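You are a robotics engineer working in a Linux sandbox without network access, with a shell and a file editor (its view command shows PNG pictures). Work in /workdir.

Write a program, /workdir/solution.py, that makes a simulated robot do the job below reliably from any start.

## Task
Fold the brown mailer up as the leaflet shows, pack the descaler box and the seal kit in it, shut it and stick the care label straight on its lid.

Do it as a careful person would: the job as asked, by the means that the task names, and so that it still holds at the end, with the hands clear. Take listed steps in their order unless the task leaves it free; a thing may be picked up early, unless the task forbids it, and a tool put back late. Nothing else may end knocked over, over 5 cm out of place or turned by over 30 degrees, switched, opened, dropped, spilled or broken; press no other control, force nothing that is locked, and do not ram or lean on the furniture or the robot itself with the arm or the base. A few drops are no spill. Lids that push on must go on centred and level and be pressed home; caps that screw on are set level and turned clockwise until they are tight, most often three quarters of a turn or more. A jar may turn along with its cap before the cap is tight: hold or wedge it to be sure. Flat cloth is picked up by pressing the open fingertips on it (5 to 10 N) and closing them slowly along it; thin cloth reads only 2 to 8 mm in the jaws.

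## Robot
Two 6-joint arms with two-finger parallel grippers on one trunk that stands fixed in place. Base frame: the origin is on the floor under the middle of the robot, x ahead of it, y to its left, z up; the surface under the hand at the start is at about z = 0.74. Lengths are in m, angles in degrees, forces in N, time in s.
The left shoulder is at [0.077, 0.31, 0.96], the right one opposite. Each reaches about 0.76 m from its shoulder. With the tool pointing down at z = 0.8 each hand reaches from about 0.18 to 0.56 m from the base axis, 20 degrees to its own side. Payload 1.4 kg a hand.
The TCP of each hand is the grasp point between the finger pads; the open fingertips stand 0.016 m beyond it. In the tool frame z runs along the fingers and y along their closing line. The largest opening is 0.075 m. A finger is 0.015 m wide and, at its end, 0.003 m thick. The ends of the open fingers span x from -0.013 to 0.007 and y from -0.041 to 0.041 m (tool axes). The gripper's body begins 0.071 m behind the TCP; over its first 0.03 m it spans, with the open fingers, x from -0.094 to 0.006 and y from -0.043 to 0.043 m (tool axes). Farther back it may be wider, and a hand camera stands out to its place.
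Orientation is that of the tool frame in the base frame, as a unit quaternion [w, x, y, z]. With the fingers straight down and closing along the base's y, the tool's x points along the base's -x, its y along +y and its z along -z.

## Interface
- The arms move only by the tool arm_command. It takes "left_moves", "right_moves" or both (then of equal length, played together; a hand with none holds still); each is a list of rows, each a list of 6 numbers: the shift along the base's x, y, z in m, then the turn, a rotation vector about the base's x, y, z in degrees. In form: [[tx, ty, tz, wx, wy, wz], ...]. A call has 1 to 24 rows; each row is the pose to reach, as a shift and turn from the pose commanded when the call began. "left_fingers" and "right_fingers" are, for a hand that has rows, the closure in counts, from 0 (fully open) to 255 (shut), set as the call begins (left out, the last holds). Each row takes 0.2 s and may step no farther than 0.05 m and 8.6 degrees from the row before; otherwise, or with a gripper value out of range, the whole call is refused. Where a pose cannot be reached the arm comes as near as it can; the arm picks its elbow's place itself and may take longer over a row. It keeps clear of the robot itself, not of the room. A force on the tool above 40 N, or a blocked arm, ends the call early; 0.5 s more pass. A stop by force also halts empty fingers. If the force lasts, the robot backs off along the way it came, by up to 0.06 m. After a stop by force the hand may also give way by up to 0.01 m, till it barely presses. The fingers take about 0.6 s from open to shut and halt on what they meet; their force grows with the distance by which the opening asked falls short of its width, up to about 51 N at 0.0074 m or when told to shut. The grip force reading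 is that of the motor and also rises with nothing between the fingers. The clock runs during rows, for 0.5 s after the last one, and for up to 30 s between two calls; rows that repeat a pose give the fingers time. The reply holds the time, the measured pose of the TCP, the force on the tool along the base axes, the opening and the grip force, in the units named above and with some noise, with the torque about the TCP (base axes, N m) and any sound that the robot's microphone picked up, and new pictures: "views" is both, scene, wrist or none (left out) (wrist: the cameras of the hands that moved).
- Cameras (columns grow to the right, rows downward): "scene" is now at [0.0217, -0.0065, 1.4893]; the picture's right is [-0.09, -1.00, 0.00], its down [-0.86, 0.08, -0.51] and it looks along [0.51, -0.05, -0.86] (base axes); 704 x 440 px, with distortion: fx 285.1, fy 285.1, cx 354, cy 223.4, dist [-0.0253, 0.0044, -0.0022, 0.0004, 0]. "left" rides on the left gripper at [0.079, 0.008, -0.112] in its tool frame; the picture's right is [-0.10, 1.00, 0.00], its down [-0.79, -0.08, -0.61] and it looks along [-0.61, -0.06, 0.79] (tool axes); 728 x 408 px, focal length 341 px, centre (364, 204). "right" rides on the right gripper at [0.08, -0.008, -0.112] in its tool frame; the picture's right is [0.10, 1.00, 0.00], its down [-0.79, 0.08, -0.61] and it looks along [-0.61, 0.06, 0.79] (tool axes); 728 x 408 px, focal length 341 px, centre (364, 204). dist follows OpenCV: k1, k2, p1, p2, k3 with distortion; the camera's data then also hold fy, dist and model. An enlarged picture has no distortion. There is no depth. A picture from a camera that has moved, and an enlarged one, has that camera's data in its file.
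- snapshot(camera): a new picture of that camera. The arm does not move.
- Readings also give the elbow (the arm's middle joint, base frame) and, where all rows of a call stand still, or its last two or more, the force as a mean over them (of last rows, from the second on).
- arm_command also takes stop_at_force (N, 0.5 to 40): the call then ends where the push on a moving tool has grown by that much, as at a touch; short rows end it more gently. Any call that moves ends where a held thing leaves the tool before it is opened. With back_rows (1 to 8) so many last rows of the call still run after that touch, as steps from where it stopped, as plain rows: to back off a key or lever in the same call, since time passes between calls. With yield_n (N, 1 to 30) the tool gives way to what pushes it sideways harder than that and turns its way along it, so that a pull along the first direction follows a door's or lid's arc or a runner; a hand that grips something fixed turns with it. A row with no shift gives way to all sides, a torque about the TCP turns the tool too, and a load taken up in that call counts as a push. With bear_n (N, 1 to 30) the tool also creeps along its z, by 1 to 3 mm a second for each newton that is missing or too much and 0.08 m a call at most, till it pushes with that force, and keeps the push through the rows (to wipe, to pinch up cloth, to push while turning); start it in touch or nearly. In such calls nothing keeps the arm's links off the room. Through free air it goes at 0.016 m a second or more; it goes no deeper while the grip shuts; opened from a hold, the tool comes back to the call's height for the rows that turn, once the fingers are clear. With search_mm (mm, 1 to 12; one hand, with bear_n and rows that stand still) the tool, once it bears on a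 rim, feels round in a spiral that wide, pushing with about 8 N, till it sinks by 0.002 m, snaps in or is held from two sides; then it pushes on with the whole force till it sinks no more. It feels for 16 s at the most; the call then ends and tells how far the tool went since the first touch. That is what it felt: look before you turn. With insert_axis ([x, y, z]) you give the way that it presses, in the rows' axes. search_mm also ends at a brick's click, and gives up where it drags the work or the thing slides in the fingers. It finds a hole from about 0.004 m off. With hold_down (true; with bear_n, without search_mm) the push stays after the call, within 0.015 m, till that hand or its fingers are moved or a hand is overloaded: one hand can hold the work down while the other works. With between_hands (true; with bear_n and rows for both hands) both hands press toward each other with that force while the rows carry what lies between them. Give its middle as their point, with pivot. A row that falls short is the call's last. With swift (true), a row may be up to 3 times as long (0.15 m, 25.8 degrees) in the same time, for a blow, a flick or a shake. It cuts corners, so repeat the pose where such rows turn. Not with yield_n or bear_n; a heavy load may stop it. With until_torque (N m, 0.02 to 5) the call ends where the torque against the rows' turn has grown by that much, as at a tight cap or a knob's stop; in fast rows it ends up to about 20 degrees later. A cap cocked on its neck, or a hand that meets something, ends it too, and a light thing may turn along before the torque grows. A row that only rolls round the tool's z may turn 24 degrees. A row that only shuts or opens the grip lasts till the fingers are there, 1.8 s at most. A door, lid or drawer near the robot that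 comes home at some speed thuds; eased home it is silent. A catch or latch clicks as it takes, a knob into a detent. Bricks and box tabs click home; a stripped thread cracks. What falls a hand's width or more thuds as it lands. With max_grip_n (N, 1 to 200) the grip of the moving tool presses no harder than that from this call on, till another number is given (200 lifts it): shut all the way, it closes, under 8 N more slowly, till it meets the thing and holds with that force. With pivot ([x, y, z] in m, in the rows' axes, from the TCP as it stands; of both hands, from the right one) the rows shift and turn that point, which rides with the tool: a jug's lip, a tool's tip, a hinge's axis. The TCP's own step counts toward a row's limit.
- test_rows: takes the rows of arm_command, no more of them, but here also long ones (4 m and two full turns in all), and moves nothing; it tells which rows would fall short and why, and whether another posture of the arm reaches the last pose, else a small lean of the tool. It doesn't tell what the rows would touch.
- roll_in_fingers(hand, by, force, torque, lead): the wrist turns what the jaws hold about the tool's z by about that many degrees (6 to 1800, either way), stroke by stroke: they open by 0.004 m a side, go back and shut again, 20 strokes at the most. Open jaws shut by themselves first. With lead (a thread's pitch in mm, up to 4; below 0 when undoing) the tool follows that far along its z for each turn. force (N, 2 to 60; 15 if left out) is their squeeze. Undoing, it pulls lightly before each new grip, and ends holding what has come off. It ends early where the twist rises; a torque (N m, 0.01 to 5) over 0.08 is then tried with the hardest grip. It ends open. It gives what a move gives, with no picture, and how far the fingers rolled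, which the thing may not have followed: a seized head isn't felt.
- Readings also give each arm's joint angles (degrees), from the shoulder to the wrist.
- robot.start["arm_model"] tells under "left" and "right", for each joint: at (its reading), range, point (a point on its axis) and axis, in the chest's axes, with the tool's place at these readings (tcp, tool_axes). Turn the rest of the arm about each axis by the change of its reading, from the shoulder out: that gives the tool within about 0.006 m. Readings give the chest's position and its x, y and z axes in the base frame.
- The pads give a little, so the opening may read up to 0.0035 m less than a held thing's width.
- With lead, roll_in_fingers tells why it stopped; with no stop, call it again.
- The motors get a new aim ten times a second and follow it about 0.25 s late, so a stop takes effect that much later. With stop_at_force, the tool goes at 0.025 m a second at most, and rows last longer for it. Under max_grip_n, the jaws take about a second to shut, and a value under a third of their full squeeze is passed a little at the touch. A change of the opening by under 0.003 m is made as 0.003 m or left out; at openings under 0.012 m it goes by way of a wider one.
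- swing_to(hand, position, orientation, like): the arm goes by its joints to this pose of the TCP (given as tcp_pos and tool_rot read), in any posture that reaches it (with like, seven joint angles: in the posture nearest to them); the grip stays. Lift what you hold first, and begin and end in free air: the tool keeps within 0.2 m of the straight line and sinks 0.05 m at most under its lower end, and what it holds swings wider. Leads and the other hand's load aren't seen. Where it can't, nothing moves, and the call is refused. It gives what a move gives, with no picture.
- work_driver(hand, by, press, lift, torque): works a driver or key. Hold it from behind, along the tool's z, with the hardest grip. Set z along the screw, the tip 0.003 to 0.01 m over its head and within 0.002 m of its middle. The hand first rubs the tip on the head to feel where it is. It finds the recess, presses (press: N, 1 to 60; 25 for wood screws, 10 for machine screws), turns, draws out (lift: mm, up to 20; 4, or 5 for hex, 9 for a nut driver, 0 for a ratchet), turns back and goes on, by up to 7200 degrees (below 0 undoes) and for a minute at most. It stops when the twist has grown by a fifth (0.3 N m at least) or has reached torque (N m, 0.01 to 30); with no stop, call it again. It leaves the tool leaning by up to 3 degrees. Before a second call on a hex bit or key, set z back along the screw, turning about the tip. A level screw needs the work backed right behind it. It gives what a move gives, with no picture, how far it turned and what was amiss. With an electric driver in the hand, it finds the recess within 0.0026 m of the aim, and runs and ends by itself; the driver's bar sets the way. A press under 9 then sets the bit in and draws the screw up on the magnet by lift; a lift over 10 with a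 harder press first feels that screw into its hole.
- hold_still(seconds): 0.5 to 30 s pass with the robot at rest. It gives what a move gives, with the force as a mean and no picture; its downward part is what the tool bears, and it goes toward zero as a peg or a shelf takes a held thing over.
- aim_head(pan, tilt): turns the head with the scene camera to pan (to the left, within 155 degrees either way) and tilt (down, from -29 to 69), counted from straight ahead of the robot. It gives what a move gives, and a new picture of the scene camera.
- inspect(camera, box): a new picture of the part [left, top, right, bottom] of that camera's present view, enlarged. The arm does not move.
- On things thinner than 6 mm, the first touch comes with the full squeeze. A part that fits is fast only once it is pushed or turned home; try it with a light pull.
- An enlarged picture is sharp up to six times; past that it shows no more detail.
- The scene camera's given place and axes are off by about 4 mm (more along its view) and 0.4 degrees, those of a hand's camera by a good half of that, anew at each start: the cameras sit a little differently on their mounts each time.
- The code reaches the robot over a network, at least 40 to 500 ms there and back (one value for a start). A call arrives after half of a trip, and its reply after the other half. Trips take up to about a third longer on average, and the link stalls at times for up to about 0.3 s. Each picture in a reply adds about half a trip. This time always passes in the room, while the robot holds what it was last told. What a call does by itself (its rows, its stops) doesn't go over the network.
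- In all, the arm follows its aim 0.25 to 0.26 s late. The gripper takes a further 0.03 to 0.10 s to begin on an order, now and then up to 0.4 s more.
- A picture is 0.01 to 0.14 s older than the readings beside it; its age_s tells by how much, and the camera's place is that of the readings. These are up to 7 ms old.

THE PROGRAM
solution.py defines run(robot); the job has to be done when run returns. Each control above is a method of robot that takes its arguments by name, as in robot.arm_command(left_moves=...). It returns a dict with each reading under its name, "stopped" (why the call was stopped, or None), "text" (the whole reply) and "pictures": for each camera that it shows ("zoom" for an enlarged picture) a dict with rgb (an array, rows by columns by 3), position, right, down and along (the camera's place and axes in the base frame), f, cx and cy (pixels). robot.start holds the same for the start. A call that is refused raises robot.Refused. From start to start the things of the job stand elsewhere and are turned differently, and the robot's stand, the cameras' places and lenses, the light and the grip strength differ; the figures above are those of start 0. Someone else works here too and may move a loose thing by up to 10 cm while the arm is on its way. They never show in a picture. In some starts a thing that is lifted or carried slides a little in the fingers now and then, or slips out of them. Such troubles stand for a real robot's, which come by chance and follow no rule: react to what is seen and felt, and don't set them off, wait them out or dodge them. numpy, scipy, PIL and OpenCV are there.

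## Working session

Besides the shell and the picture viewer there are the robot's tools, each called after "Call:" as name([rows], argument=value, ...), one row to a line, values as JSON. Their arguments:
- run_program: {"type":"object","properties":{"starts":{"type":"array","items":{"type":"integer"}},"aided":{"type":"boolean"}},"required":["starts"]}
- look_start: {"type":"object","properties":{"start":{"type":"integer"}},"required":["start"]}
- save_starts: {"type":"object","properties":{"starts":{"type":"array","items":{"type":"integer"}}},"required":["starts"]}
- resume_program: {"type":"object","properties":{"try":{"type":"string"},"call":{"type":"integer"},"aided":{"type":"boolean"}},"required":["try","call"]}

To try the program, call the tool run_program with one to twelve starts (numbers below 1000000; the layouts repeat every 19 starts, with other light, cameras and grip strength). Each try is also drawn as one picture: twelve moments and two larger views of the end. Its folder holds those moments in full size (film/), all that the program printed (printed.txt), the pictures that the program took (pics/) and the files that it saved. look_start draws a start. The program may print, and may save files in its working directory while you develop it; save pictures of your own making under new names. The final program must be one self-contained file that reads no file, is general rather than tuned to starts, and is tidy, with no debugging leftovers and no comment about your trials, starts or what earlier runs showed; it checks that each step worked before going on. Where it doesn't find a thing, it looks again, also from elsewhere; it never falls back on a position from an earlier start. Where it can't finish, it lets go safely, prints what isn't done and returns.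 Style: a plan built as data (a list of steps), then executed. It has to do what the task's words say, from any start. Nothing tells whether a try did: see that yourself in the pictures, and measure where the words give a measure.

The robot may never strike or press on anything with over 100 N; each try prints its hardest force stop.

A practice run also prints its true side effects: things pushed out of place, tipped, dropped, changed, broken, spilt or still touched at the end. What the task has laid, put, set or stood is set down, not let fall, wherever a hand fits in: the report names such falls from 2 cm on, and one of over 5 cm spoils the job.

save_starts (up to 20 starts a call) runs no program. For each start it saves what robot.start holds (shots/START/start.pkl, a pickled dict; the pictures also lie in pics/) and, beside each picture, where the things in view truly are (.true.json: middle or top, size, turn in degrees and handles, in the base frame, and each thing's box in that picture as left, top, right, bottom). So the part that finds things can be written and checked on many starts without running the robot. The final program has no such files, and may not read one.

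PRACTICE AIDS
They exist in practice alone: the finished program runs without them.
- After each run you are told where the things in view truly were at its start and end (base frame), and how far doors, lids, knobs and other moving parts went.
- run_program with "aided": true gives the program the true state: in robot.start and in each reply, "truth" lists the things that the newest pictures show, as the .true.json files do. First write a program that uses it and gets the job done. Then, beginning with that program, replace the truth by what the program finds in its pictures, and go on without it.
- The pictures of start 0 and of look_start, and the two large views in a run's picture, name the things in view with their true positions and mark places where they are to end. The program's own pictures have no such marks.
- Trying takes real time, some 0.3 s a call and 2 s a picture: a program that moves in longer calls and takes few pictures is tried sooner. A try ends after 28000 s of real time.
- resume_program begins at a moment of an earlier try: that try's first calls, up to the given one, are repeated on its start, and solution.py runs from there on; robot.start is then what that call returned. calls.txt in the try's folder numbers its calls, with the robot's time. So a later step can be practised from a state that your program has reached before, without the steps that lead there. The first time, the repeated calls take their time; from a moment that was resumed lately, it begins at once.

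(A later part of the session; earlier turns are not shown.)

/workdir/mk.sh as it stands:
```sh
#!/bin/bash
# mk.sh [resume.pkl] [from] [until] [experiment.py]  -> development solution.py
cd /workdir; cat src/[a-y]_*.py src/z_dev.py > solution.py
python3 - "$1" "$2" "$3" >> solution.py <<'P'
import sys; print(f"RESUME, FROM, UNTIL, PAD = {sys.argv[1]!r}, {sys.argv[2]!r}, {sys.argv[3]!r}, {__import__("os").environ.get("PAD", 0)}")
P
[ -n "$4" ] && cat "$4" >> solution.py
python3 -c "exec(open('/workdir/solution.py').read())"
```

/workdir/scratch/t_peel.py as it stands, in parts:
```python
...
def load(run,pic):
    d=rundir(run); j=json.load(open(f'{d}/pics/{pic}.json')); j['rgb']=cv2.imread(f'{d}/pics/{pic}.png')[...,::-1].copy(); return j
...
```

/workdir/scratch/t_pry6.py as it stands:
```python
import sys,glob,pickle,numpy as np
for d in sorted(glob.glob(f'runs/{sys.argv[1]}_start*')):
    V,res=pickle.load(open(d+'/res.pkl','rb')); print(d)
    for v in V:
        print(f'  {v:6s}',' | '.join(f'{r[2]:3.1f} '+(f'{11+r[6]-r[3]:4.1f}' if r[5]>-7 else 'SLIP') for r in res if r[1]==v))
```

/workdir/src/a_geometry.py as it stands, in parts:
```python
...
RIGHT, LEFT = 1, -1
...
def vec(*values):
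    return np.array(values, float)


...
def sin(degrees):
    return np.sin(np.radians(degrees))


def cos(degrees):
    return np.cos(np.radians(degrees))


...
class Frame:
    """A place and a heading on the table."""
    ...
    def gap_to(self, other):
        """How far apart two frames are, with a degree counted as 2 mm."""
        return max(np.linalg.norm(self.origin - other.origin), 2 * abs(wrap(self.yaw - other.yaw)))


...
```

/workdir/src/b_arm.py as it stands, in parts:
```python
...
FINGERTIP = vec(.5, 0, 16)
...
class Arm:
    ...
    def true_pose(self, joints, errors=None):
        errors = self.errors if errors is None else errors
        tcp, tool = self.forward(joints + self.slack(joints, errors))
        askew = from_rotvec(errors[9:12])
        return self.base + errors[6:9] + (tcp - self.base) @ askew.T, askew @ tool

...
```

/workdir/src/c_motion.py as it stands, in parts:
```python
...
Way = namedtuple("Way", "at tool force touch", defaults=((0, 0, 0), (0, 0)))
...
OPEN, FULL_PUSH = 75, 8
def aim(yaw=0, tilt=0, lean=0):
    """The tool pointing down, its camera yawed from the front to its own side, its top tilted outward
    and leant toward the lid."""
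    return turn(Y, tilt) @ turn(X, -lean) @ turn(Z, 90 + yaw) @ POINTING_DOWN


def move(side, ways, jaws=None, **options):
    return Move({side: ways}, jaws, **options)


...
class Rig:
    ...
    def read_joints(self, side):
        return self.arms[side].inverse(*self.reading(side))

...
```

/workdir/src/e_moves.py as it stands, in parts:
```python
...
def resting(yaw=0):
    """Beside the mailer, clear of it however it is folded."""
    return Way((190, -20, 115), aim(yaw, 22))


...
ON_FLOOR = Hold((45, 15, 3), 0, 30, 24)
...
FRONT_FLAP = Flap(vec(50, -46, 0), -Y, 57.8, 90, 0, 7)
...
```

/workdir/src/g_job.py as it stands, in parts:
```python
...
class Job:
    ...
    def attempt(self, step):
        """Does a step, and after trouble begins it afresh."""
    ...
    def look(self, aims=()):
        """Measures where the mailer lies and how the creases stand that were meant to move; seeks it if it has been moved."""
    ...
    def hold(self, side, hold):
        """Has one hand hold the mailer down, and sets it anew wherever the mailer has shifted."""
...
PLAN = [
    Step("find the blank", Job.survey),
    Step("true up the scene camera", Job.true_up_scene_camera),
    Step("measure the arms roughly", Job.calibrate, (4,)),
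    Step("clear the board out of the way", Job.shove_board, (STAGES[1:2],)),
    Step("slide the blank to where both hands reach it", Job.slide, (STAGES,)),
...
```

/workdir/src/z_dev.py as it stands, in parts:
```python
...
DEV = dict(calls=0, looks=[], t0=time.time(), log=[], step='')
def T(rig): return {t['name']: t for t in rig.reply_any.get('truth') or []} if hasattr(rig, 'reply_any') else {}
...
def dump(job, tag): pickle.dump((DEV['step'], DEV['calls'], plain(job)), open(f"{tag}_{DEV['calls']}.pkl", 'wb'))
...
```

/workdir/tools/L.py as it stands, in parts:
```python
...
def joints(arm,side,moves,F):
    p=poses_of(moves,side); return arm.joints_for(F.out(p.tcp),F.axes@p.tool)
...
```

Call:
run_program(starts=[408,515,414,417], aided=true)

```text
start 408: the program ran to its end; ended at 879 s after 374 calls; force stops 0; side effects: cs box is still touched; picture: runs/125_start408/film.png
truly, at the start (base frame, m): brown mailer middle [0.472, -0.019, 0.741], turned 130.0 degrees; descaler box middle [0.483, 0.251, 0.757], turned 53.0 degrees; brown mailer inside top [0.469, -0.022, 0.742], turned 130.0 degrees; seal kit middle [0.414, 0.298, 0.757], turned 58.0 degrees; care label middle [0.521, -0.323, 0.815], turned -98.0 degrees; brown mailer right lid wing middle [0.298, -0.044, 0.741], turned to 0.0 degrees (shut 90.0, open 0.0); brown mailer tuck flap middle [0.304, -0.161, 0.741], turned to -0.0 degrees (shut 90.0, open 0.0); brown mailer lid middle [0.358, -0.115, 0.741], turned to -0.0 degrees (shut 90.0, open 0.0); brown mailer right back ear middle [0.353, 0.009, 0.741], turned to 0.0 degrees (shut 90.0, open 0.0); brown mailer back wall middle [0.415, -0.068, 0.741], turned to -0.0 degrees (shut 90.0, open 0.0); brown mailer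 left lid wing middle [0.419, -0.187, 0.741], turned to 0.0 degrees (shut 90.0, open 0.0); brown mailer right outer wall middle [0.401, 0.065, 0.741], turned to -0.0 degrees (shut 90.0, open 0.0); brown mailer right wall top middle [0.381, 0.089, 0.741], turned to -0.0 degrees (shut 90.0, open 0.0); brown mailer left back ear middle [0.48, -0.141, 0.741], turned to 0.0 degrees (shut 90.0, open 0.0); brown mailer right inner wall middle [0.361, 0.112, 0.741], turned to -0.0 degrees (shut 90.0, open 0.0); care set board middle [0.449, 0.274, 0.744], turned 56.0 degrees
truly, at the end (base frame, m): brown mailer middle [0.41, -0.026, 0.741], turned -81.0 degrees; descaler box middle [0.483, 0.251, 0.757], turned 53.0 degrees; brown mailer inside top [0.414, -0.025, 0.742], turned -81.0 degrees; seal kit middle [0.414, 0.298, 0.757], turned 58.0 degrees; care label middle [0.521, -0.323, 0.815], turned -98.0 degrees; brown mailer right outer wall middle [0.427, -0.134, 0.741], turned to 0.3 degrees (shut 90.0, open 0.0); brown mailer right back ear middle [0.498, -0.111, 0.741], turned to 0.6 degrees (shut 90.0, open 0.0); brown mailer back wall middle [0.484, -0.014, 0.741], turned to 0.1 degrees (shut 90.0, open 0.0); brown mailer right wall top middle [0.432, -0.165, 0.741], turned to -0.1 degrees (shut 90.0, open 0.0); brown mailer right front ear middle [0.353, -0.134, 0.741], turned to 0.5 degrees (shut 90.0, open 0.0); brown mailer front wall middle [0.337, -0.037, 0.741], turned to 0.0 degrees (shut 90.0, open 0.0); brown mailer right inner wall middle [0.437, -0.195, 0.741], turned to -0.2 degrees (shut 90.0, open 0.0); brown mailer left inner wall middle [0.384, 0.144, 0.741], turned to 0.0 degrees (shut 90.0, open 0.0); brown mailer right lid wing middle [0.572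, -0.095, 0.741], turned to 0.2 degrees (shut 90.0, open 0.0); brown mailer left wall top middle [0.389, 0.114, 0.741], turned to -0.1 degrees (shut 90.0, open 0.0); brown mailer lid middle [0.557, -0.003, 0.741], turned to -0.2 degrees (shut 90.0, open 0.0)
truly, parts that move: brown mailer right lid wing turns from 90 (shut) to 0 (open) degrees: 0 at the start, 0 to 0.3 on the way, 0.2 at the end; brown mailer tuck flap turns from 90 (shut) to 0 (open) degrees: -0 at the start, -0 to 0.3 on the way, 0.3 at the end; brown mailer lid turns from 90 (shut) to 0 (open) degrees: -0 at the start, -0.2 to -0 on the way, -0.2 at the end; brown mailer right back ear turns from 90 (shut) to 0 (open) degrees: 0 at the start, 0 to 0.7 on the way, 0.6 at the end; brown mailer back wall turns from 90 (shut) to 0 (open) degrees: -0 at the start, -0.1 to 0.1 on the way, 0.1 at the end; brown mailer left lid wing turns from 90 (shut) to 0 (open) degrees: 0 at the start, 0 to 0.2 on the way, 0.1 at the end; brown mailer right outer wall turns from 90 (shut) to 0 (open) degrees: -0 at the start, -0 to 0.5 on the way, 0.3 at the end; brown mailer right wall top turns from 90 (shut) to 0 (open) degrees: -0 at the start, -0.1 to 0.5 on the way, -0.1 at the end
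.4] e[ 1.   2.1 -0.4] s0.83 
  #214 [400.  -21.  -88.4] e[ 1.   2.  -0.4] s0.84 
  #246 [404.2 -21.7 -85.9] e[0.2 1.3 0.1] s0.85 
  #249 [403.9 -21.6 -85.9] e[0.9 1.4 0.1] s0.83 
  #253 [404.  -21.6 -85.9] e[1.  1.4 0.1] s0.85 
  #276 [406.3 -22.2 -84.6] e[ 0.3  1.8 -0.6] s0.86 
  #291 [408.6 -22.5 -83.2] e[ 0.6  1.5 -0.2] s0.82 
  #294 [408.5 -22.5 -83.2] e[ 0.5  1.5 -0.2] s0.84 
  #298 [408.6 -22.6 -83.2] e[ 0.6  1.4 -0.2] s0.83 
  #329 [411.4 -22.7 -81.7] e[0.4 1.3 0.3] s0.96 
  #333 [411.3 -22.7 -81.7] e[0.3 1.3 0.3] s0.95 
MOVED

===================================================================================================================================================================================================================================================================================================================================================================================================================================================================================================================================================================================================================================================================================================================================================================================================================================================================================================================================================================================================================================================================================================================================================================================================================================================================================================================================================================================================================================================================================================================================================================================================================================================================================================================================================================================================================================================================================================================================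=========================================
 DONE calls 374 real 689 sim 878.9 clicks 0 retries [] 32

start 515: the program ran to its end; ended at 909 s after 353 calls; force stops 0; side effects: cs box is still touched; picture: runs/125_start515/film.png
truly, at the start (base frame, m): brown mailer middle [0.33, -0.107, 0.741], turned -94.0 degrees; descaler box middle [0.275, 0.246, 0.757], turned -111.0 degrees; brown mailer inside top [0.334, -0.107, 0.742], turned -94.0 degrees; seal kit middle [0.355, 0.22, 0.757], turned -106.0 degrees; care label middle [0.321, -0.427, 0.815], turned -99.0 degrees; brown mailer left inner wall middle [0.342, 0.065, 0.741], turned to -0.0 degrees (shut 90.0, open 0.0); brown mailer left wall top middle [0.34, 0.034, 0.741], turned to -0.0 degrees (shut 90.0, open 0.0); brown mailer left outer wall middle [0.338, 0.003, 0.741], turned to -0.0 degrees (shut 90.0, open 0.0); brown mailer left front ear middle [0.264, -0.004, 0.741], turned to -0.0 degrees (shut 90.0, open 0.0); care set board middle [0.315, 0.233, 0.744], turned -108.0 degrees; brown mailer right outer wall middle [0.323, -0.217, 0.741], turned to -0.0 degrees (shut 90.0, open 0.0); brown mailer right wall top middle [0.32, -0.248, 0.741], turned to -0.0 degrees (shut 90.0, open 0.0); brown mailer left back ear middle [0.41, -0.014, 0.741], turned to 0.0 degrees (shut 90.0, open 0.0); brown mailer right inner wall middle [0.318, -0.278, 0.741], turned to -0.0 degrees (shut 90.0, open 0.0); brown mailer right back ear middle [0.396, -0.21, 0.741], turned to 0.0 degrees (shut 90.0, open 0.0); brown mailer right front ear middle [0.25, -0.2, 0.741], turned to -0.0 degrees (shut 90.0, open 0.0)
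truly, at the end (base frame, m): brown mailer middle [0.397, -0.085, 0.741], turned -85.0 degrees; descaler box middle [0.275, 0.246, 0.757], turned -111.0 degrees; brown mailer inside top [0.401, -0.085, 0.742], turned -85.0 degrees; seal kit middle [0.355, 0.22, 0.757], turned -106.0 degrees; brown mailer right outer wall middle [0.407, -0.195, 0.741], turned to 0.4 degrees (shut 90.0, open 0.0); brown mailer right back ear middle [0.479, -0.177, 0.741], turned to 0.6 degrees (shut 90.0, open 0.0); brown mailer back wall middle [0.472, -0.079, 0.741], turned to 0.1 degrees (shut 90.0, open 0.0); brown mailer right wall top middle [0.409, -0.226, 0.741], turned to -0.1 degrees (shut 90.0, open 0.0); brown mailer right front ear middle [0.333, -0.189, 0.741], turned to 0.6 degrees (shut 90.0, open 0.0); brown mailer front wall middle [0.323, -0.092, 0.741], turned to 0.0 degrees (shut 90.0, open 0.0); brown mailer right inner wall middle [0.412, -0.256, 0.741], turned to -0.1 degrees (shut 90.0, open 0.0); brown mailer left inner wall middle [0.382, 0.086, 0.741], turned to 0.0 degrees (shut 90.0, open 0.0); brown mailer left wall top middle [0.385, 0.056, 0.741], turned to -0.1 degrees (shut 90.0, open 0.0); brown mailer right lid wing middle [0.554, -0.166, 0.741], turned to -0.0 degrees (shut 90.0, open 0.0); brown mailer lid middle [0.546, -0.072, 0.741], turned to -0.1 degrees (shut 90.0, open 0.0); brown mailer left outer wall middle [0.388, 0.025, 0.741], turned to 0.0 degrees (shut 90.0, open 0.0)
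truly, parts that move: brown mailer left inner wall turns from 90 (shut) to 0 (open) degrees: -0 at the start, -0.1 to 4 on the way, 0 at the end; brown mailer left wall top turns from 90 (shut) to 0 (open) degrees: -0 at the start, -0.1 to 4.2 on the way, -0.1 at the end; brown mailer left outer wall turns from 90 (shut) to 0 (open) degrees: -0 at the start, -0 to 3.3 on the way, 0 at the end; brown mailer left front ear turns from 90 (shut) to 0 (open) degrees: -0 at the start, -0 to 0.1 on the way, 0 at the end; brown mailer right outer wall turns from 90 (shut) to 0 (open) degrees: -0 at the start, -0 to 0.7 on the way, 0.4 at the end; brown mailer right wall top turns from 90 (shut) to 0 (open) degrees: -0 at the start, -0.2 to 0.1 on the way, -0.1 at the end; brown mailer left back ear turns from 90 (shut) to 0 (open) degrees: 0 at the start, 0 to 0.1 on the way, 0.1 at the end; brown mailer right inner wall turns from 90 (shut) to 0 (open) degrees: -0 at the start, -0.2 to -0 on the way, -0.1 at the end
0.2] s0.95 
  goal [384.  -86.1 -91.2] [ 30. 152.  89.] [21. 87. 66. 42.] [ 70.  45.  19. 141.] 0.56 now 0.78
  #263 [390.  -86.1 -88.1] e[-2.  -4.1 -0.1] s0.95 
  #282 [393.4 -87.6 -86.3] e[-1.6 -3.6 -0.3] s0.86 
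  #290 [394.6 -88.  -85.8] e[-1.4 -4.   0.2] s0.85 
  #293 [394.4 -88.1 -85.8] e[-1.6 -4.1  0.2] s0.86 
  #297 [394.4 -88.1 -85.7] e[-1.6 -4.1  0.3] s0.84 
  #308 [395.9 -88.7 -85.1] e[-2.1 -3.7 -0.1] s0.95 
  #312 [395.8 -88.6 -85.2] e[-2.2 -3.6 -0.2] s0.96 
MOVED
  #252 brown mailer [-11.   7.   0.] near 113 in front wall

============================================================================================================================================================================================================================================================================================================================================================================================================================================================================================================================================================================================================================================================================================================================================================================================================================================================================================================================================================================================================================================================================================================================================================================================================================================================================================================================================================================================================================================================================================================================================================================================================================================================================================================================================================================================================================================================================================================================================================================
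 DONE calls 353 real 690 sim 909.1 clicks 0 retries [] 32

start 414: the program ran to its end; ended at 837 s after 299 calls; force stops 0; side effects: cs box is still touched; picture: runs/125_start414/film.png
truly, at the start (base frame, m): brown mailer middle [0.385, -0.165, 0.741], turned -69.0 degrees; descaler box middle [0.429, 0.181, 0.757], turned -11.0 degrees; brown mailer inside top [0.389, -0.163, 0.742], turned -69.0 degrees; seal kit middle [0.441, 0.264, 0.757], turned -6.0 degrees; care label middle [0.463, -0.465, 0.815], turned -91.0 degrees; brown mailer left inner wall middle [0.324, -0.004, 0.741], turned to -0.0 degrees (shut 90.0, open 0.0); brown mailer left wall top middle [0.335, -0.033, 0.741], turned to -0.0 degrees (shut 90.0, open 0.0); brown mailer right front ear middle [0.351, -0.283, 0.741], turned to -0.0 degrees (shut 90.0, open 0.0); brown mailer left outer wall middle [0.346, -0.062, 0.741], turned to -0.0 degrees (shut 90.0, open 0.0); brown mailer front wall middle [0.315, -0.191, 0.741], turned to 0.0 degrees (shut 90.0, open 0.0); brown mailer left front ear middle [0.282, -0.099, 0.741], turned to -0.0 degrees (shut 90.0, open 0.0); brown mailer right outer wall middle [0.424, -0.268, 0.741], turned to -0.0 degrees (shut 90.0, open 0.0); brown mailer right wall top middle [0.435, -0.297, 0.741], turned to -0.0 degrees (shut 90.0, open 0.0); brown mailer left back ear middle [0.419, -0.047, 0.741], turned to 0.0 degrees (shut 90.0, open 0.0); brown mailer right inner wall middle [0.446, -0.326, 0.741], turned to -0.0 degrees (shut 90.0, open 0.0); brown mailer right back ear middle [0.488, -0.231, 0.741], turned to 0.0 degrees (shut 90.0, open 0.0)
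truly, at the end (base frame, m): brown mailer middle [0.413, -0.101, 0.741], turned -86.0 degrees; descaler box middle [0.429, 0.181, 0.757], turned -11.0 degrees; brown mailer inside top [0.417, -0.101, 0.742], turned -86.0 degrees; seal kit middle [0.441, 0.264, 0.757], turned -6.0 degrees; brown mailer right outer wall middle [0.42, -0.211, 0.741], turned to 0.3 degrees (shut 90.0, open 0.0); brown mailer right back ear middle [0.492, -0.195, 0.741], turned to 0.1 degrees (shut 90.0, open 0.0); brown mailer back wall middle [0.488, -0.097, 0.741], turned to 0.1 degrees (shut 90.0, open 0.0); brown mailer right wall top middle [0.422, -0.242, 0.741], turned to -0.1 degrees (shut 90.0, open 0.0); brown mailer right front ear middle [0.346, -0.204, 0.741], turned to 0.4 degrees (shut 90.0, open 0.0); brown mailer front wall middle [0.338, -0.106, 0.741], turned to 0.0 degrees (shut 90.0, open 0.0); brown mailer right inner wall middle [0.424, -0.273, 0.741], turned to -0.1 degrees (shut 90.0, open 0.0); brown mailer left inner wall middle [0.402, 0.07, 0.741], turned to 0.1 degrees (shut 90.0, open 0.0); brown mailer left wall top middle [0.404, 0.04, 0.741], turned to -0.1 degrees (shut 90.0, open 0.0); brown mailer right lid wing middle [0.568, -0.186, 0.741], turned to 0.2 degrees (shut 90.0, open 0.0); brown mailer lid middle [0.561, -0.092, 0.741], turned to -0.1 degrees (shut 90.0, open 0.0); brown mailer left outer wall middle [0.406, 0.008, 0.741], turned to 0.0 degrees (shut 90.0, open 0.0)
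truly, parts that move: brown mailer left inner wall turns from 90 (shut) to 0 (open) degrees: -0 at the start, -0 to 4.8 on the way, 0.1 at the end; brown mailer left wall top turns from 90 (shut) to 0 (open) degrees: -0 at the start, -0.2 to 4.8 on the way, -0.1 at the end; brown mailer right front ear turns from 90 (shut) to 0 (open) degrees: -0 at the start, -0 to 0.5 on the way, 0.4 at the end; brown mailer left outer wall turns from 90 (shut) to 0 (open) degrees: -0 at the start, -0 to 2.5 on the way, 0 at the end; brown mailer front wall turns from 90 (shut) to 0 (open) degrees: 0 at the start, 0 to 12.4 on the way, 0 at the end; brown mailer left front ear turns from 90 (shut) to 0 (open) degrees: -0 at the start, -0 to -0 on the way, 0 at the end; brown mailer right outer wall turns from 90 (shut) to 0 (open) degrees: -0 at the start, -0 to 0.6 on the way, 0.3 at the end; brown mailer right wall top turns from 90 (shut) to 0 (open) degrees: -0 at the start, -0.1 to 0.1 on the way, -0.1 at the end
 -0. ] s0.87 
  #154 [402.8 -90.9 -91.2] e[-5.2  8.1 -0.2] s0.87 
  #157 [402.7 -90.7 -91.2] e[-5.3  8.3 -0.2] s0.91 
  #161 [402.5 -90.8 -91.1] e[-5.5  8.2 -0.1] s0.88 
  #181 [405.7 -91.5 -89.2] e[-5.3  8.5 -0.2] s0.87 
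  #202 [406.6 -91.7 -88.6] e[-5.4  8.3  0.4] s0.88 
  #205 [406.2 -91.1 -88.6] e[-4.8  8.9  0.4] s0.91 
  #209 [406.1 -91.2 -88.6] e[-4.9  8.8  0.4] s0.88 
  #229 [408.6 -91.9 -87.1] e[-5.4  8.1 -0.1] s0.88 
  #254 [409.  -91.8 -86.5] e[-5.   8.2  0.5] s0.97 
  #258 [408.9 -91.7 -86.6] e[-5.1  8.3  0.4] s0.97 
MOVED

============================================================================================================================================================================================================================================================================================================================================================================================================================================================================================================================================================================================================================================================================================================================================================================================================================================================================================================================================================================================================================================================================================================================================================================================================================================================================================================================================================================================================================================================================================================================================================================================================================================================================================================================================================================================================================================================================================================================================================================
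 DONE calls 299 real 603 sim 837.1 clicks 0 retries [] 32

start 417: the program ran to its end; ended at 785 s after 316 calls; force stops 0; side effects: cs box is still touched; picture: runs/125_start417/film.png
truly, at the start (base frame, m): brown mailer middle [0.341, -0.009, 0.741], turned -100.0 degrees; descaler box middle [0.336, 0.233, 0.759], turned 49.0 degrees; brown mailer inside top [0.345, -0.009, 0.742], turned -100.0 degrees; seal kit middle [0.27, 0.285, 0.758], turned 54.0 degrees; care label middle [0.313, -0.463, 0.815], turned -55.0 degrees; brown mailer right outer wall middle [0.321, -0.117, 0.741], turned to -0.0 degrees (shut 90.0, open 0.0); brown mailer left front ear middle [0.287, 0.101, 0.741], turned to 0.0 degrees (shut 90.0, open 0.0); brown mailer right wall top middle [0.316, -0.148, 0.741], turned to 0.0 degrees (shut 90.0, open 0.0); brown mailer left wall top middle [0.366, 0.13, 0.741], turned to -0.1 degrees (shut 90.0, open 0.0); brown mailer right front ear middle [0.251, -0.092, 0.741], turned to -0.0 degrees (shut 90.0, open 0.0); brown mailer left outer wall middle [0.361, 0.1, 0.741], turned to -0.0 degrees (shut 90.0, open 0.0); brown mailer left inner wall middle [0.372, 0.16, 0.741], turned to -0.0 degrees (shut 90.0, open 0.0); brown mailer right inner wall middle [0.31, -0.178, 0.741], turned to 0.0 degrees (shut 90.0, open 0.0); brown mailer right back ear middle [0.395, -0.118, 0.741], turned to -0.0 degrees (shut 90.0, open 0.0); brown mailer front wall middle [0.268, 0.005, 0.741], turned to 0.1 degrees (shut 90.0, open 0.0); care set board middle [0.303, 0.259, 0.745], turned 52.0 degrees
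truly, at the end (base frame, m): brown mailer middle [0.397, -0.049, 0.741], turned -85.0 degrees; descaler box middle [0.312, 0.252, 0.757], turned 49.0 degrees; brown mailer inside top [0.401, -0.048, 0.742], turned -85.0 degrees; seal kit middle [0.246, 0.303, 0.757], turned 55.0 degrees; care label middle [0.313, -0.463, 0.815], turned -55.0 degrees; brown mailer right outer wall middle [0.406, -0.158, 0.741], turned to 0.2 degrees (shut 90.0, open 0.0); brown mailer right back ear middle [0.478, -0.141, 0.741], turned to 0.1 degrees (shut 90.0, open 0.0); brown mailer back wall middle [0.472, -0.043, 0.741], turned to 0.1 degrees (shut 90.0, open 0.0); brown mailer right wall top middle [0.408, -0.19, 0.741], turned to -0.1 degrees (shut 90.0, open 0.0); brown mailer right front ear middle [0.332, -0.153, 0.741], turned to 0.4 degrees (shut 90.0, open 0.0); brown mailer front wall middle [0.323, -0.055, 0.741], turned to 0.0 degrees (shut 90.0, open 0.0); brown mailer right inner wall middle [0.411, -0.22, 0.741], turned to -0.1 degrees (shut 90.0, open 0.0); brown mailer left inner wall middle [0.383, 0.123, 0.741], turned to 0.0 degrees (shut 90.0, open 0.0); brown mailer right lid wing middle [0.553, -0.13, 0.741], turned to 0.1 degrees (shut 90.0, open 0.0); brown mailer left wall top middle [0.386, 0.092, 0.741], turned to -0.1 degrees (shut 90.0, open 0.0); brown mailer lid middle [0.546, -0.037, 0.741], turned to -0.1 degrees (shut 90.0, open 0.0)
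truly, parts that move: brown mailer right outer wall turns from 90 (shut) to 0 (open) degrees: -0 at the start, -0 to 0.5 on the way, 0.2 at the end; brown mailer left front ear turns from 90 (shut) to 0 (open) degrees: 0 at the start, 0 to 0 on the way, 0 at the end; brown mailer right wall top turns from 90 (shut) to 0 (open) degrees: 0 at the start, -0.1 to 0.1 on the way, -0.1 at the end; brown mailer left wall top turns from 90 (shut) to 0 (open) degrees: -0.1 at the start, -0.1 to 4.2 on the way, -0.1 at the end; brown mailer right front ear turns from 90 (shut) to 0 (open) degrees: -0 at the start, -0 to 0.5 on the way, 0.4 at the end; brown mailer left outer wall turns from 90 (shut) to 0 (open) degrees: -0 at the start, -0 to 3.5 on the way, 0 at the end; brown mailer left inner wall turns from 90 (shut) to 0 (open) degrees: -0 at the start, -0 to 4.2 on the way, 0 at the end; brown mailer right inner wall turns from 90 (shut) to 0 (open) degrees: 0 at the start, -0.1 to 0 on the way, -0.1 at the end
.4 -46.7 -86.3] e[-1.6  1.3 -0.3] s0.76 
  #253 [395.5 -47.2 -85.7] e[-2.5  0.8  0.3] s0.73 
  #256 [395.5 -47.3 -85.7] e[-1.5  0.7  0.3] s0.75 
  #260 [395.4 -47.3 -85.7] e[-1.6  0.7  0.3] s0.73 
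  #271 [395.6 -47.4 -85.6] e[-2.4  0.6  0.4] s0.93 
  #275 [395.5 -47.4 -85.6] e[-1.5  0.6  0.4] s0.93 
MOVED
  #49 descaler box [-24.  19.  -2.] near 54 in clear the board out of the way
  #49 seal kit [-24.  18.  -1.] near 137 in clear the board out of the way
  #49 care set board [-24.  19.  -1.] near 97 in clear the board out of the way

============================================================================================================================================================================================================================================================================================================================================================================================================================================================================================================================================================================================================================================================================================================================================================================================================================================================================================================================================================================================================================================================================================================================================================================================================================================================================================================================================================================================================================================================================================================================================================================================================================================================================================================================================================================================================================================================================================================================================================================
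 DONE calls 316 real 592 sim 784.8 clicks 0 retries [] 32
```

```bash
cd /workdir; python3 scratch/t_pry6.py 125
```

```text
runs/125_start408
  old    1.1  1.9 | 1.1  1.8 | 1.0  1.8 | 1.9  0.4
  122    1.1  2.4 | 1.1  2.2 | 1.2  2.2 | 1.6  0.2
  slow   1.1  1.5 | 0.9  1.5 | 1.0  1.8 | 1.6 -0.2
  slow5  1.1  2.0 | 1.3  1.5 | 1.1  1.7 | 1.7  0.4
  light  1.2  1.3 | 0.8  1.4 | 1.2  1.4 | 1.7  0.4
  nonib  0.0 SLIP | 0.0 SLIP | 0.0 SLIP | -0.0  1.7
  soft   1.2  1.5 | 1.3  1.9 | 1.1  2.0 | 1.8 -0.1
  lean   0.0 SLIP | 1.3 SLIP | 1.3 SLIP | 1.0  1.1
runs/125_start414
  old    0.9  0.3 | 0.9  0.5 | 0.8 SLIP | 1.1  0.6
  122    0.9  0.6 | 0.8 SLIP | 0.7  0.7 | 1.2  0.5
  slow   0.9  0.4 | 0.8 SLIP | 0.8  0.4 | 1.6  0.3
  slow5  1.1 -0.5 | 1.0  0.3 | 0.8  0.5 | 0.2  1.1
  light  0.8  0.6 | 0.9  0.1 | 0.6 SLIP | -0.0  2.3
  nonib  0.0 SLIP | 0.0 SLIP | 0.0 SLIP | -0.0  1.9
  soft   1.0 SLIP | 0.9 SLIP | 0.8 SLIP | 1.7  0.5
  lean   1.3 SLIP | 0.8 SLIP | 1.1 SLIP | 0.2  2.8
runs/125_start417
  old    0.9 SLIP | 0.8  0.2 | 0.9  0.2 | 1.6 -0.2
  122    0.7 SLIP | 0.7 SLIP | 0.7 SLIP | 1.8 -0.6
  slow   1.0  0.1 | 0.7  0.2 | 0.5 -0.0 | 1.4  0.1
  slow5  0.9 SLIP | 0.9 -0.5 | 0.7  0.2 | 2.0 -0.2
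  light  0.7  0.0 | 0.8  0.4 | 0.8 SLIP | 1.9 -0.4
  nonib  0.0 SLIP | 0.0 SLIP | 0.0 SLIP | -0.0  1.4
  soft   0.9  0.2 | 1.0  0.1 | 1.0 SLIP | 1.7 -0.3
  lean   0.8 SLIP | 0.8 SLIP | 0.8 SLIP | 1.3  0.0
runs/125_start515
  old    1.1  0.9 | 0.8 SLIP | 0.6 SLIP | 1.2 -0.0
  122    0.7  0.8 | 1.0 SLIP | 0.9 SLIP | 1.4 -0.2
  slow   0.7  0.8 | 0.8  0.7 | 0.8  0.8 | 1.6 -0.3
  slow5  1.2 SLIP | 0.8  0.8 | 1.0  0.7 | 2.1 -0.7
  light  0.8  0.5 | 0.8 SLIP | 0.7  0.9 | 2.0  0.6
  nonib  0.0 SLIP | 0.0 SLIP | 0.0 SLIP | -0.1  1.1
  soft   0.9  1.0 | 0.9 SLIP | 1.2 SLIP | 1.7 -0.6
  lean   0.9 SLIP | 0.1 SLIP | 0.8 SLIP | 1.9  0.1
```

```bash
cd /workdir; grep -n -A42 "^PANELS\|^Panel" src/a_geometry.py | head -80
```

```text
161:Panel = namedtuple("Panel", "parent hinge axis corners")
162-EAR = [(78.4, 47.8), (115.5, 47.8), (119.8, 52), (119.8, 86.8), (95, 101.4), (78.4, 102.4)]
163-WING = [(72.8, 106), (80, 106.9), (89, 110), (97.5, 115.5), (106, 123), (114, 132.5), (122.5, 144),
164-        (122.5, 171.5), (72.8, 189)]
165-TUCK = [(68.7, 194), (68.7, 225), (67, 233.5), (62.3, 240.6), (55, 245.3), (46.7, 247)]
166-NOTCH = [(0, -93.6), (5.2, -95), (9, -98.7), (10.3, -103.8), (78.4, -103.8)]
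167-HALF_CARD = .75
168-
169-
170-def flat(corners, side=RIGHT):
171-    return np.array([(side * u, v, 0) for u, v in corners], float)
172-
173-
174-def symmetric(right_half):
175-    left_half = [corner for corner in right_half[::-1] if corner[0]]
176-    return np.vstack([flat(right_half), flat(left_half, LEFT)])
177-
178-
179-def part(name, side):
180-    return f"{HAND[side]} {name}"
181-
182-
183-def make_panels():
184-    panels = {
185-        "floor": Panel(None, None, None, symmetric([(80.6, -46), (80.6, 46)])),
186-        "front wall": Panel("floor", -46 * Y, -X, symmetric(NOTCH + [(78.4, -46)])),
187-        "back wall": Panel("floor", 46 * Y, X, symmetric([(78.4, 46), (78.4, 103.8)])),
188-        "lid": Panel("back wall", 103.8 * Y, X, symmetric([(72.8, 103.8), (72.8, 194)])),
189-        "tuck flap": Panel("lid", 194 * Y, X, symmetric(TUCK))}
190-    for side in HAND:
191-        for name, parent, u, corners in (
192-                ("front ear", "front wall", 78.4, [(u, -v) for u, v in EAR]),
193-                ("back ear", "back wall", 78.4, EAR),
194-                ("lid wing", "lid", 72.8, WING),
195-                ("outer wall", "floor", 80.6, [(80.6, -46.8), (138.7, -46.8), (138.7, 46.8), (80.6, 46.8)]),
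196-                ("wall top", part("outer wall", side), 138.7,
197-                 [(138.7, -43.7), (143.7, -43.5), (143.7, 43.5), (138.7, 43.7)]),
198-                ("inner wall", part("wall top", side), 143.7,
199-                 [(143.7, -43.5), (199.6, -41), (199.6, 41), (143.7, 43.5)])):
200-            panels[part(name, side)] = Panel(parent, side * u * X, -side * Y, flat(corners, side))
201-    return panels
202-
203-
204:PANELS = make_panels()
205-BLANK = HALF_CARD * Z + symmetric(
206-    NOTCH + [(u, -v) for u, v in EAR[:0:-1]]
207-    + [(115.5, -46.8), (138.7, -46.8), (138.7, -43.7), (199.6, -41), (199.6, 41), (138.7, 43.7), (138.7, 46.8),
208-       (115.5, 46.8)] + EAR[1:] + WING[1:] + [(72.8, 194)] + TUCK)
209-BLANK_MIDDLE = vec(0, 45, 0)
210-
211-
212-def placements(angles):
213-    """Rotation and shift of each panel when the creases stand at these angles."""
214-    placed = {"floor": (np.eye(3), HALF_CARD * Z)}
215-    for name, panel in PANELS.items():
216-        if panel.parent:
217-            rotation, shift = placed[panel.parent]
218-            folded = rotation @ turn(panel.axis, angles.get(name, 0))
219-            placed[name] = folded, shift + (rotation - folded) @ panel.hinge
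220-    return placed
221-
222-
```

```bash
cd /workdir; cat > exp/pry5.py <<'E'
BASE = dict(tilt=3, lean=0, yaw=0, jaws=OPEN, push=4.5, bite=6, down=3, follow=0, up=.5, nib=0)
VARS = [dict(), dict(push=2.5), dict(push=7, bite=7), dict(tilt=1), dict(tilt=7), dict(lean=3), dict(lean=-3), dict(yaw=5), dict(yaw=-5),
        dict(follow=1), dict(tilt=10, follow=-1), dict(up=0), dict(jaws=0, tilt=-4), dict(jaws=0, tilt=-12), dict(jaws=0, tilt=-4, follow=-1), dict(jaws=0, tilt=-4, push=3),
        dict(nib=1), dict(nib=1, lean=-3), dict(nib=1, lean=3), dict(nib=1, yaw=5), dict(nib=1, yaw=-5), dict(nib=1, tilt=1), dict(nib=1, tilt=8), dict(nib=1, follow=1), dict(nib=1, jaws=0, tilt=-4), dict(nib=1, jaws=0, tilt=3)]
def experiment(job):
    for s in PLAN[:7]: DEV['step'] = s.task; job.attempt(s)
    res = []
    def tpose(): m = T(job.rig)['brown mailer']; return vec(*np.array(m['centre'][:2]) * 1000, m['yaw'])
    try:
        fl, side, name = FRONT_FLAP, RIGHT, 'front wall'
        DEV['step'] = name; job.hold(-side, ON_FLOOR); job.rig.play([move(side, [resting(90)])], job.frame)
        height = lambda: T(job.rig).get('brown mailer ' + name, {}).get('now', np.nan)
        first = True
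        for k, v in enumerate(VARS):
            p = type('P', (), {**BASE, **v})
            def pad(beyond, up, push=0, down=0):
                tilt = p.tilt + p.follow * np.clip(up, 0, 13) * (push > 0) * (1 if p.follow > 0 or not p.jaws else .6)
                tool = aim(90 + p.yaw, p.lean, -tilt)
                return Way(fl.hinge + (fl.length + beyond) * fl.outward + (up + 6 * sin(abs(p.lean))) * Z, tool, -push * fl.outward - down * Z,
                           (0, np.sign(tool[:, 1] @ fl.outward) * (p.jaws / 2 if p.jaws else -1.7)))
            arc = lambda a: pad(fl.length * (cos(a) - 1), fl.length * sin(a), p.push * cos(a), p.push * sin(a) * p.up)
            play = lambda ways, **o: job.rig.play([move(side, ways, p.jaws, **o)], job.frame)
            if first: play([pad(12, 80), pad(10, 15)]); first = False; off = job.frame.pose - tpose()
            elif p.jaws != jaws: play([pad(10, 22)], wait=2)
            jaws = p.jaws
            landing = [pad(7, 2.5), pad(7, 0, 0, p.down)]
            bite = [pad(0, 0, 4.5, p.down), pad(0, 0, p.bite, p.down), pad(0, 0, p.push)]
            play([pad(9, 10), pad(8, 6)] + landing, step=8)
            if p.nib: play(bite + [pad(0, 2.5, p.push)] * 2 + [pad(1, 2.5)] + landing, step=2)
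            trace = [(height(), 0, 0)]
            for a in (1, 3, 5, 7, 9, 11, 13):
                play((bite if a == 1 else []) + [arc(a)], step=2.1)
                tcp, tool = job.rig.arms[side].true_pose(job.rig.read_joints(side)); b, c = job.rig.arms[side].true_pose(job.rig.joints[side])
                d = (job.frame.axes.T @ (tcp + tool @ FINGERTIP - b - c @ FINGERTIP))
                trace.append((height(), d @ fl.outward, a + d[2]))
                if d @ fl.outward < -7.5: break
            play([pad(2, max(a, 5)), pad(9, 20)], step=5)
            if height() > .15: play([pad(-8, 20), pad(-8, 1, 0, 4), pad(-8, 1, 0, 4), pad(-8, 14), pad(9, 14)], step=12)
            res.append((k, trace))
            job.frame = Frame(*(tpose() + off))
            if job.frame.gap_to(job.holder.frame) > 4:
                job.rig.play([move(side, [80])], job.frame); job.look(); job.hold(-side, ON_FLOOR); first = True
    finally: pickle.dump((VARS, res), open('res.pkl', 'wb')); DEV['say'] = len(res)
E
cat > scratch/t_pry7.py <<'E'
import sys,glob,pickle,numpy as np
R={}
for d in sorted(glob.glob(f'runs/{sys.argv[1]}_start*')):
    V,res=pickle.load(open(d+'/res.pkl','rb'))
    for k,t in res: R.setdefault(k,[]).append(t)
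for k,v in enumerate(V):
    print(' | '.join((f'{t[0][0]:.1f}:'+' '.join(f'{z-a:.1f}' if o>-7.5 else 'X' for a,o,z in t[1:])).ljust(32) for t in R.get(k,[])),' '.join(f'{a}={b}' for a,b in v.items()))
E
PAD=1900 ./mk.sh "" "" "" exp/pry5.py
```

```text
(no output)
```

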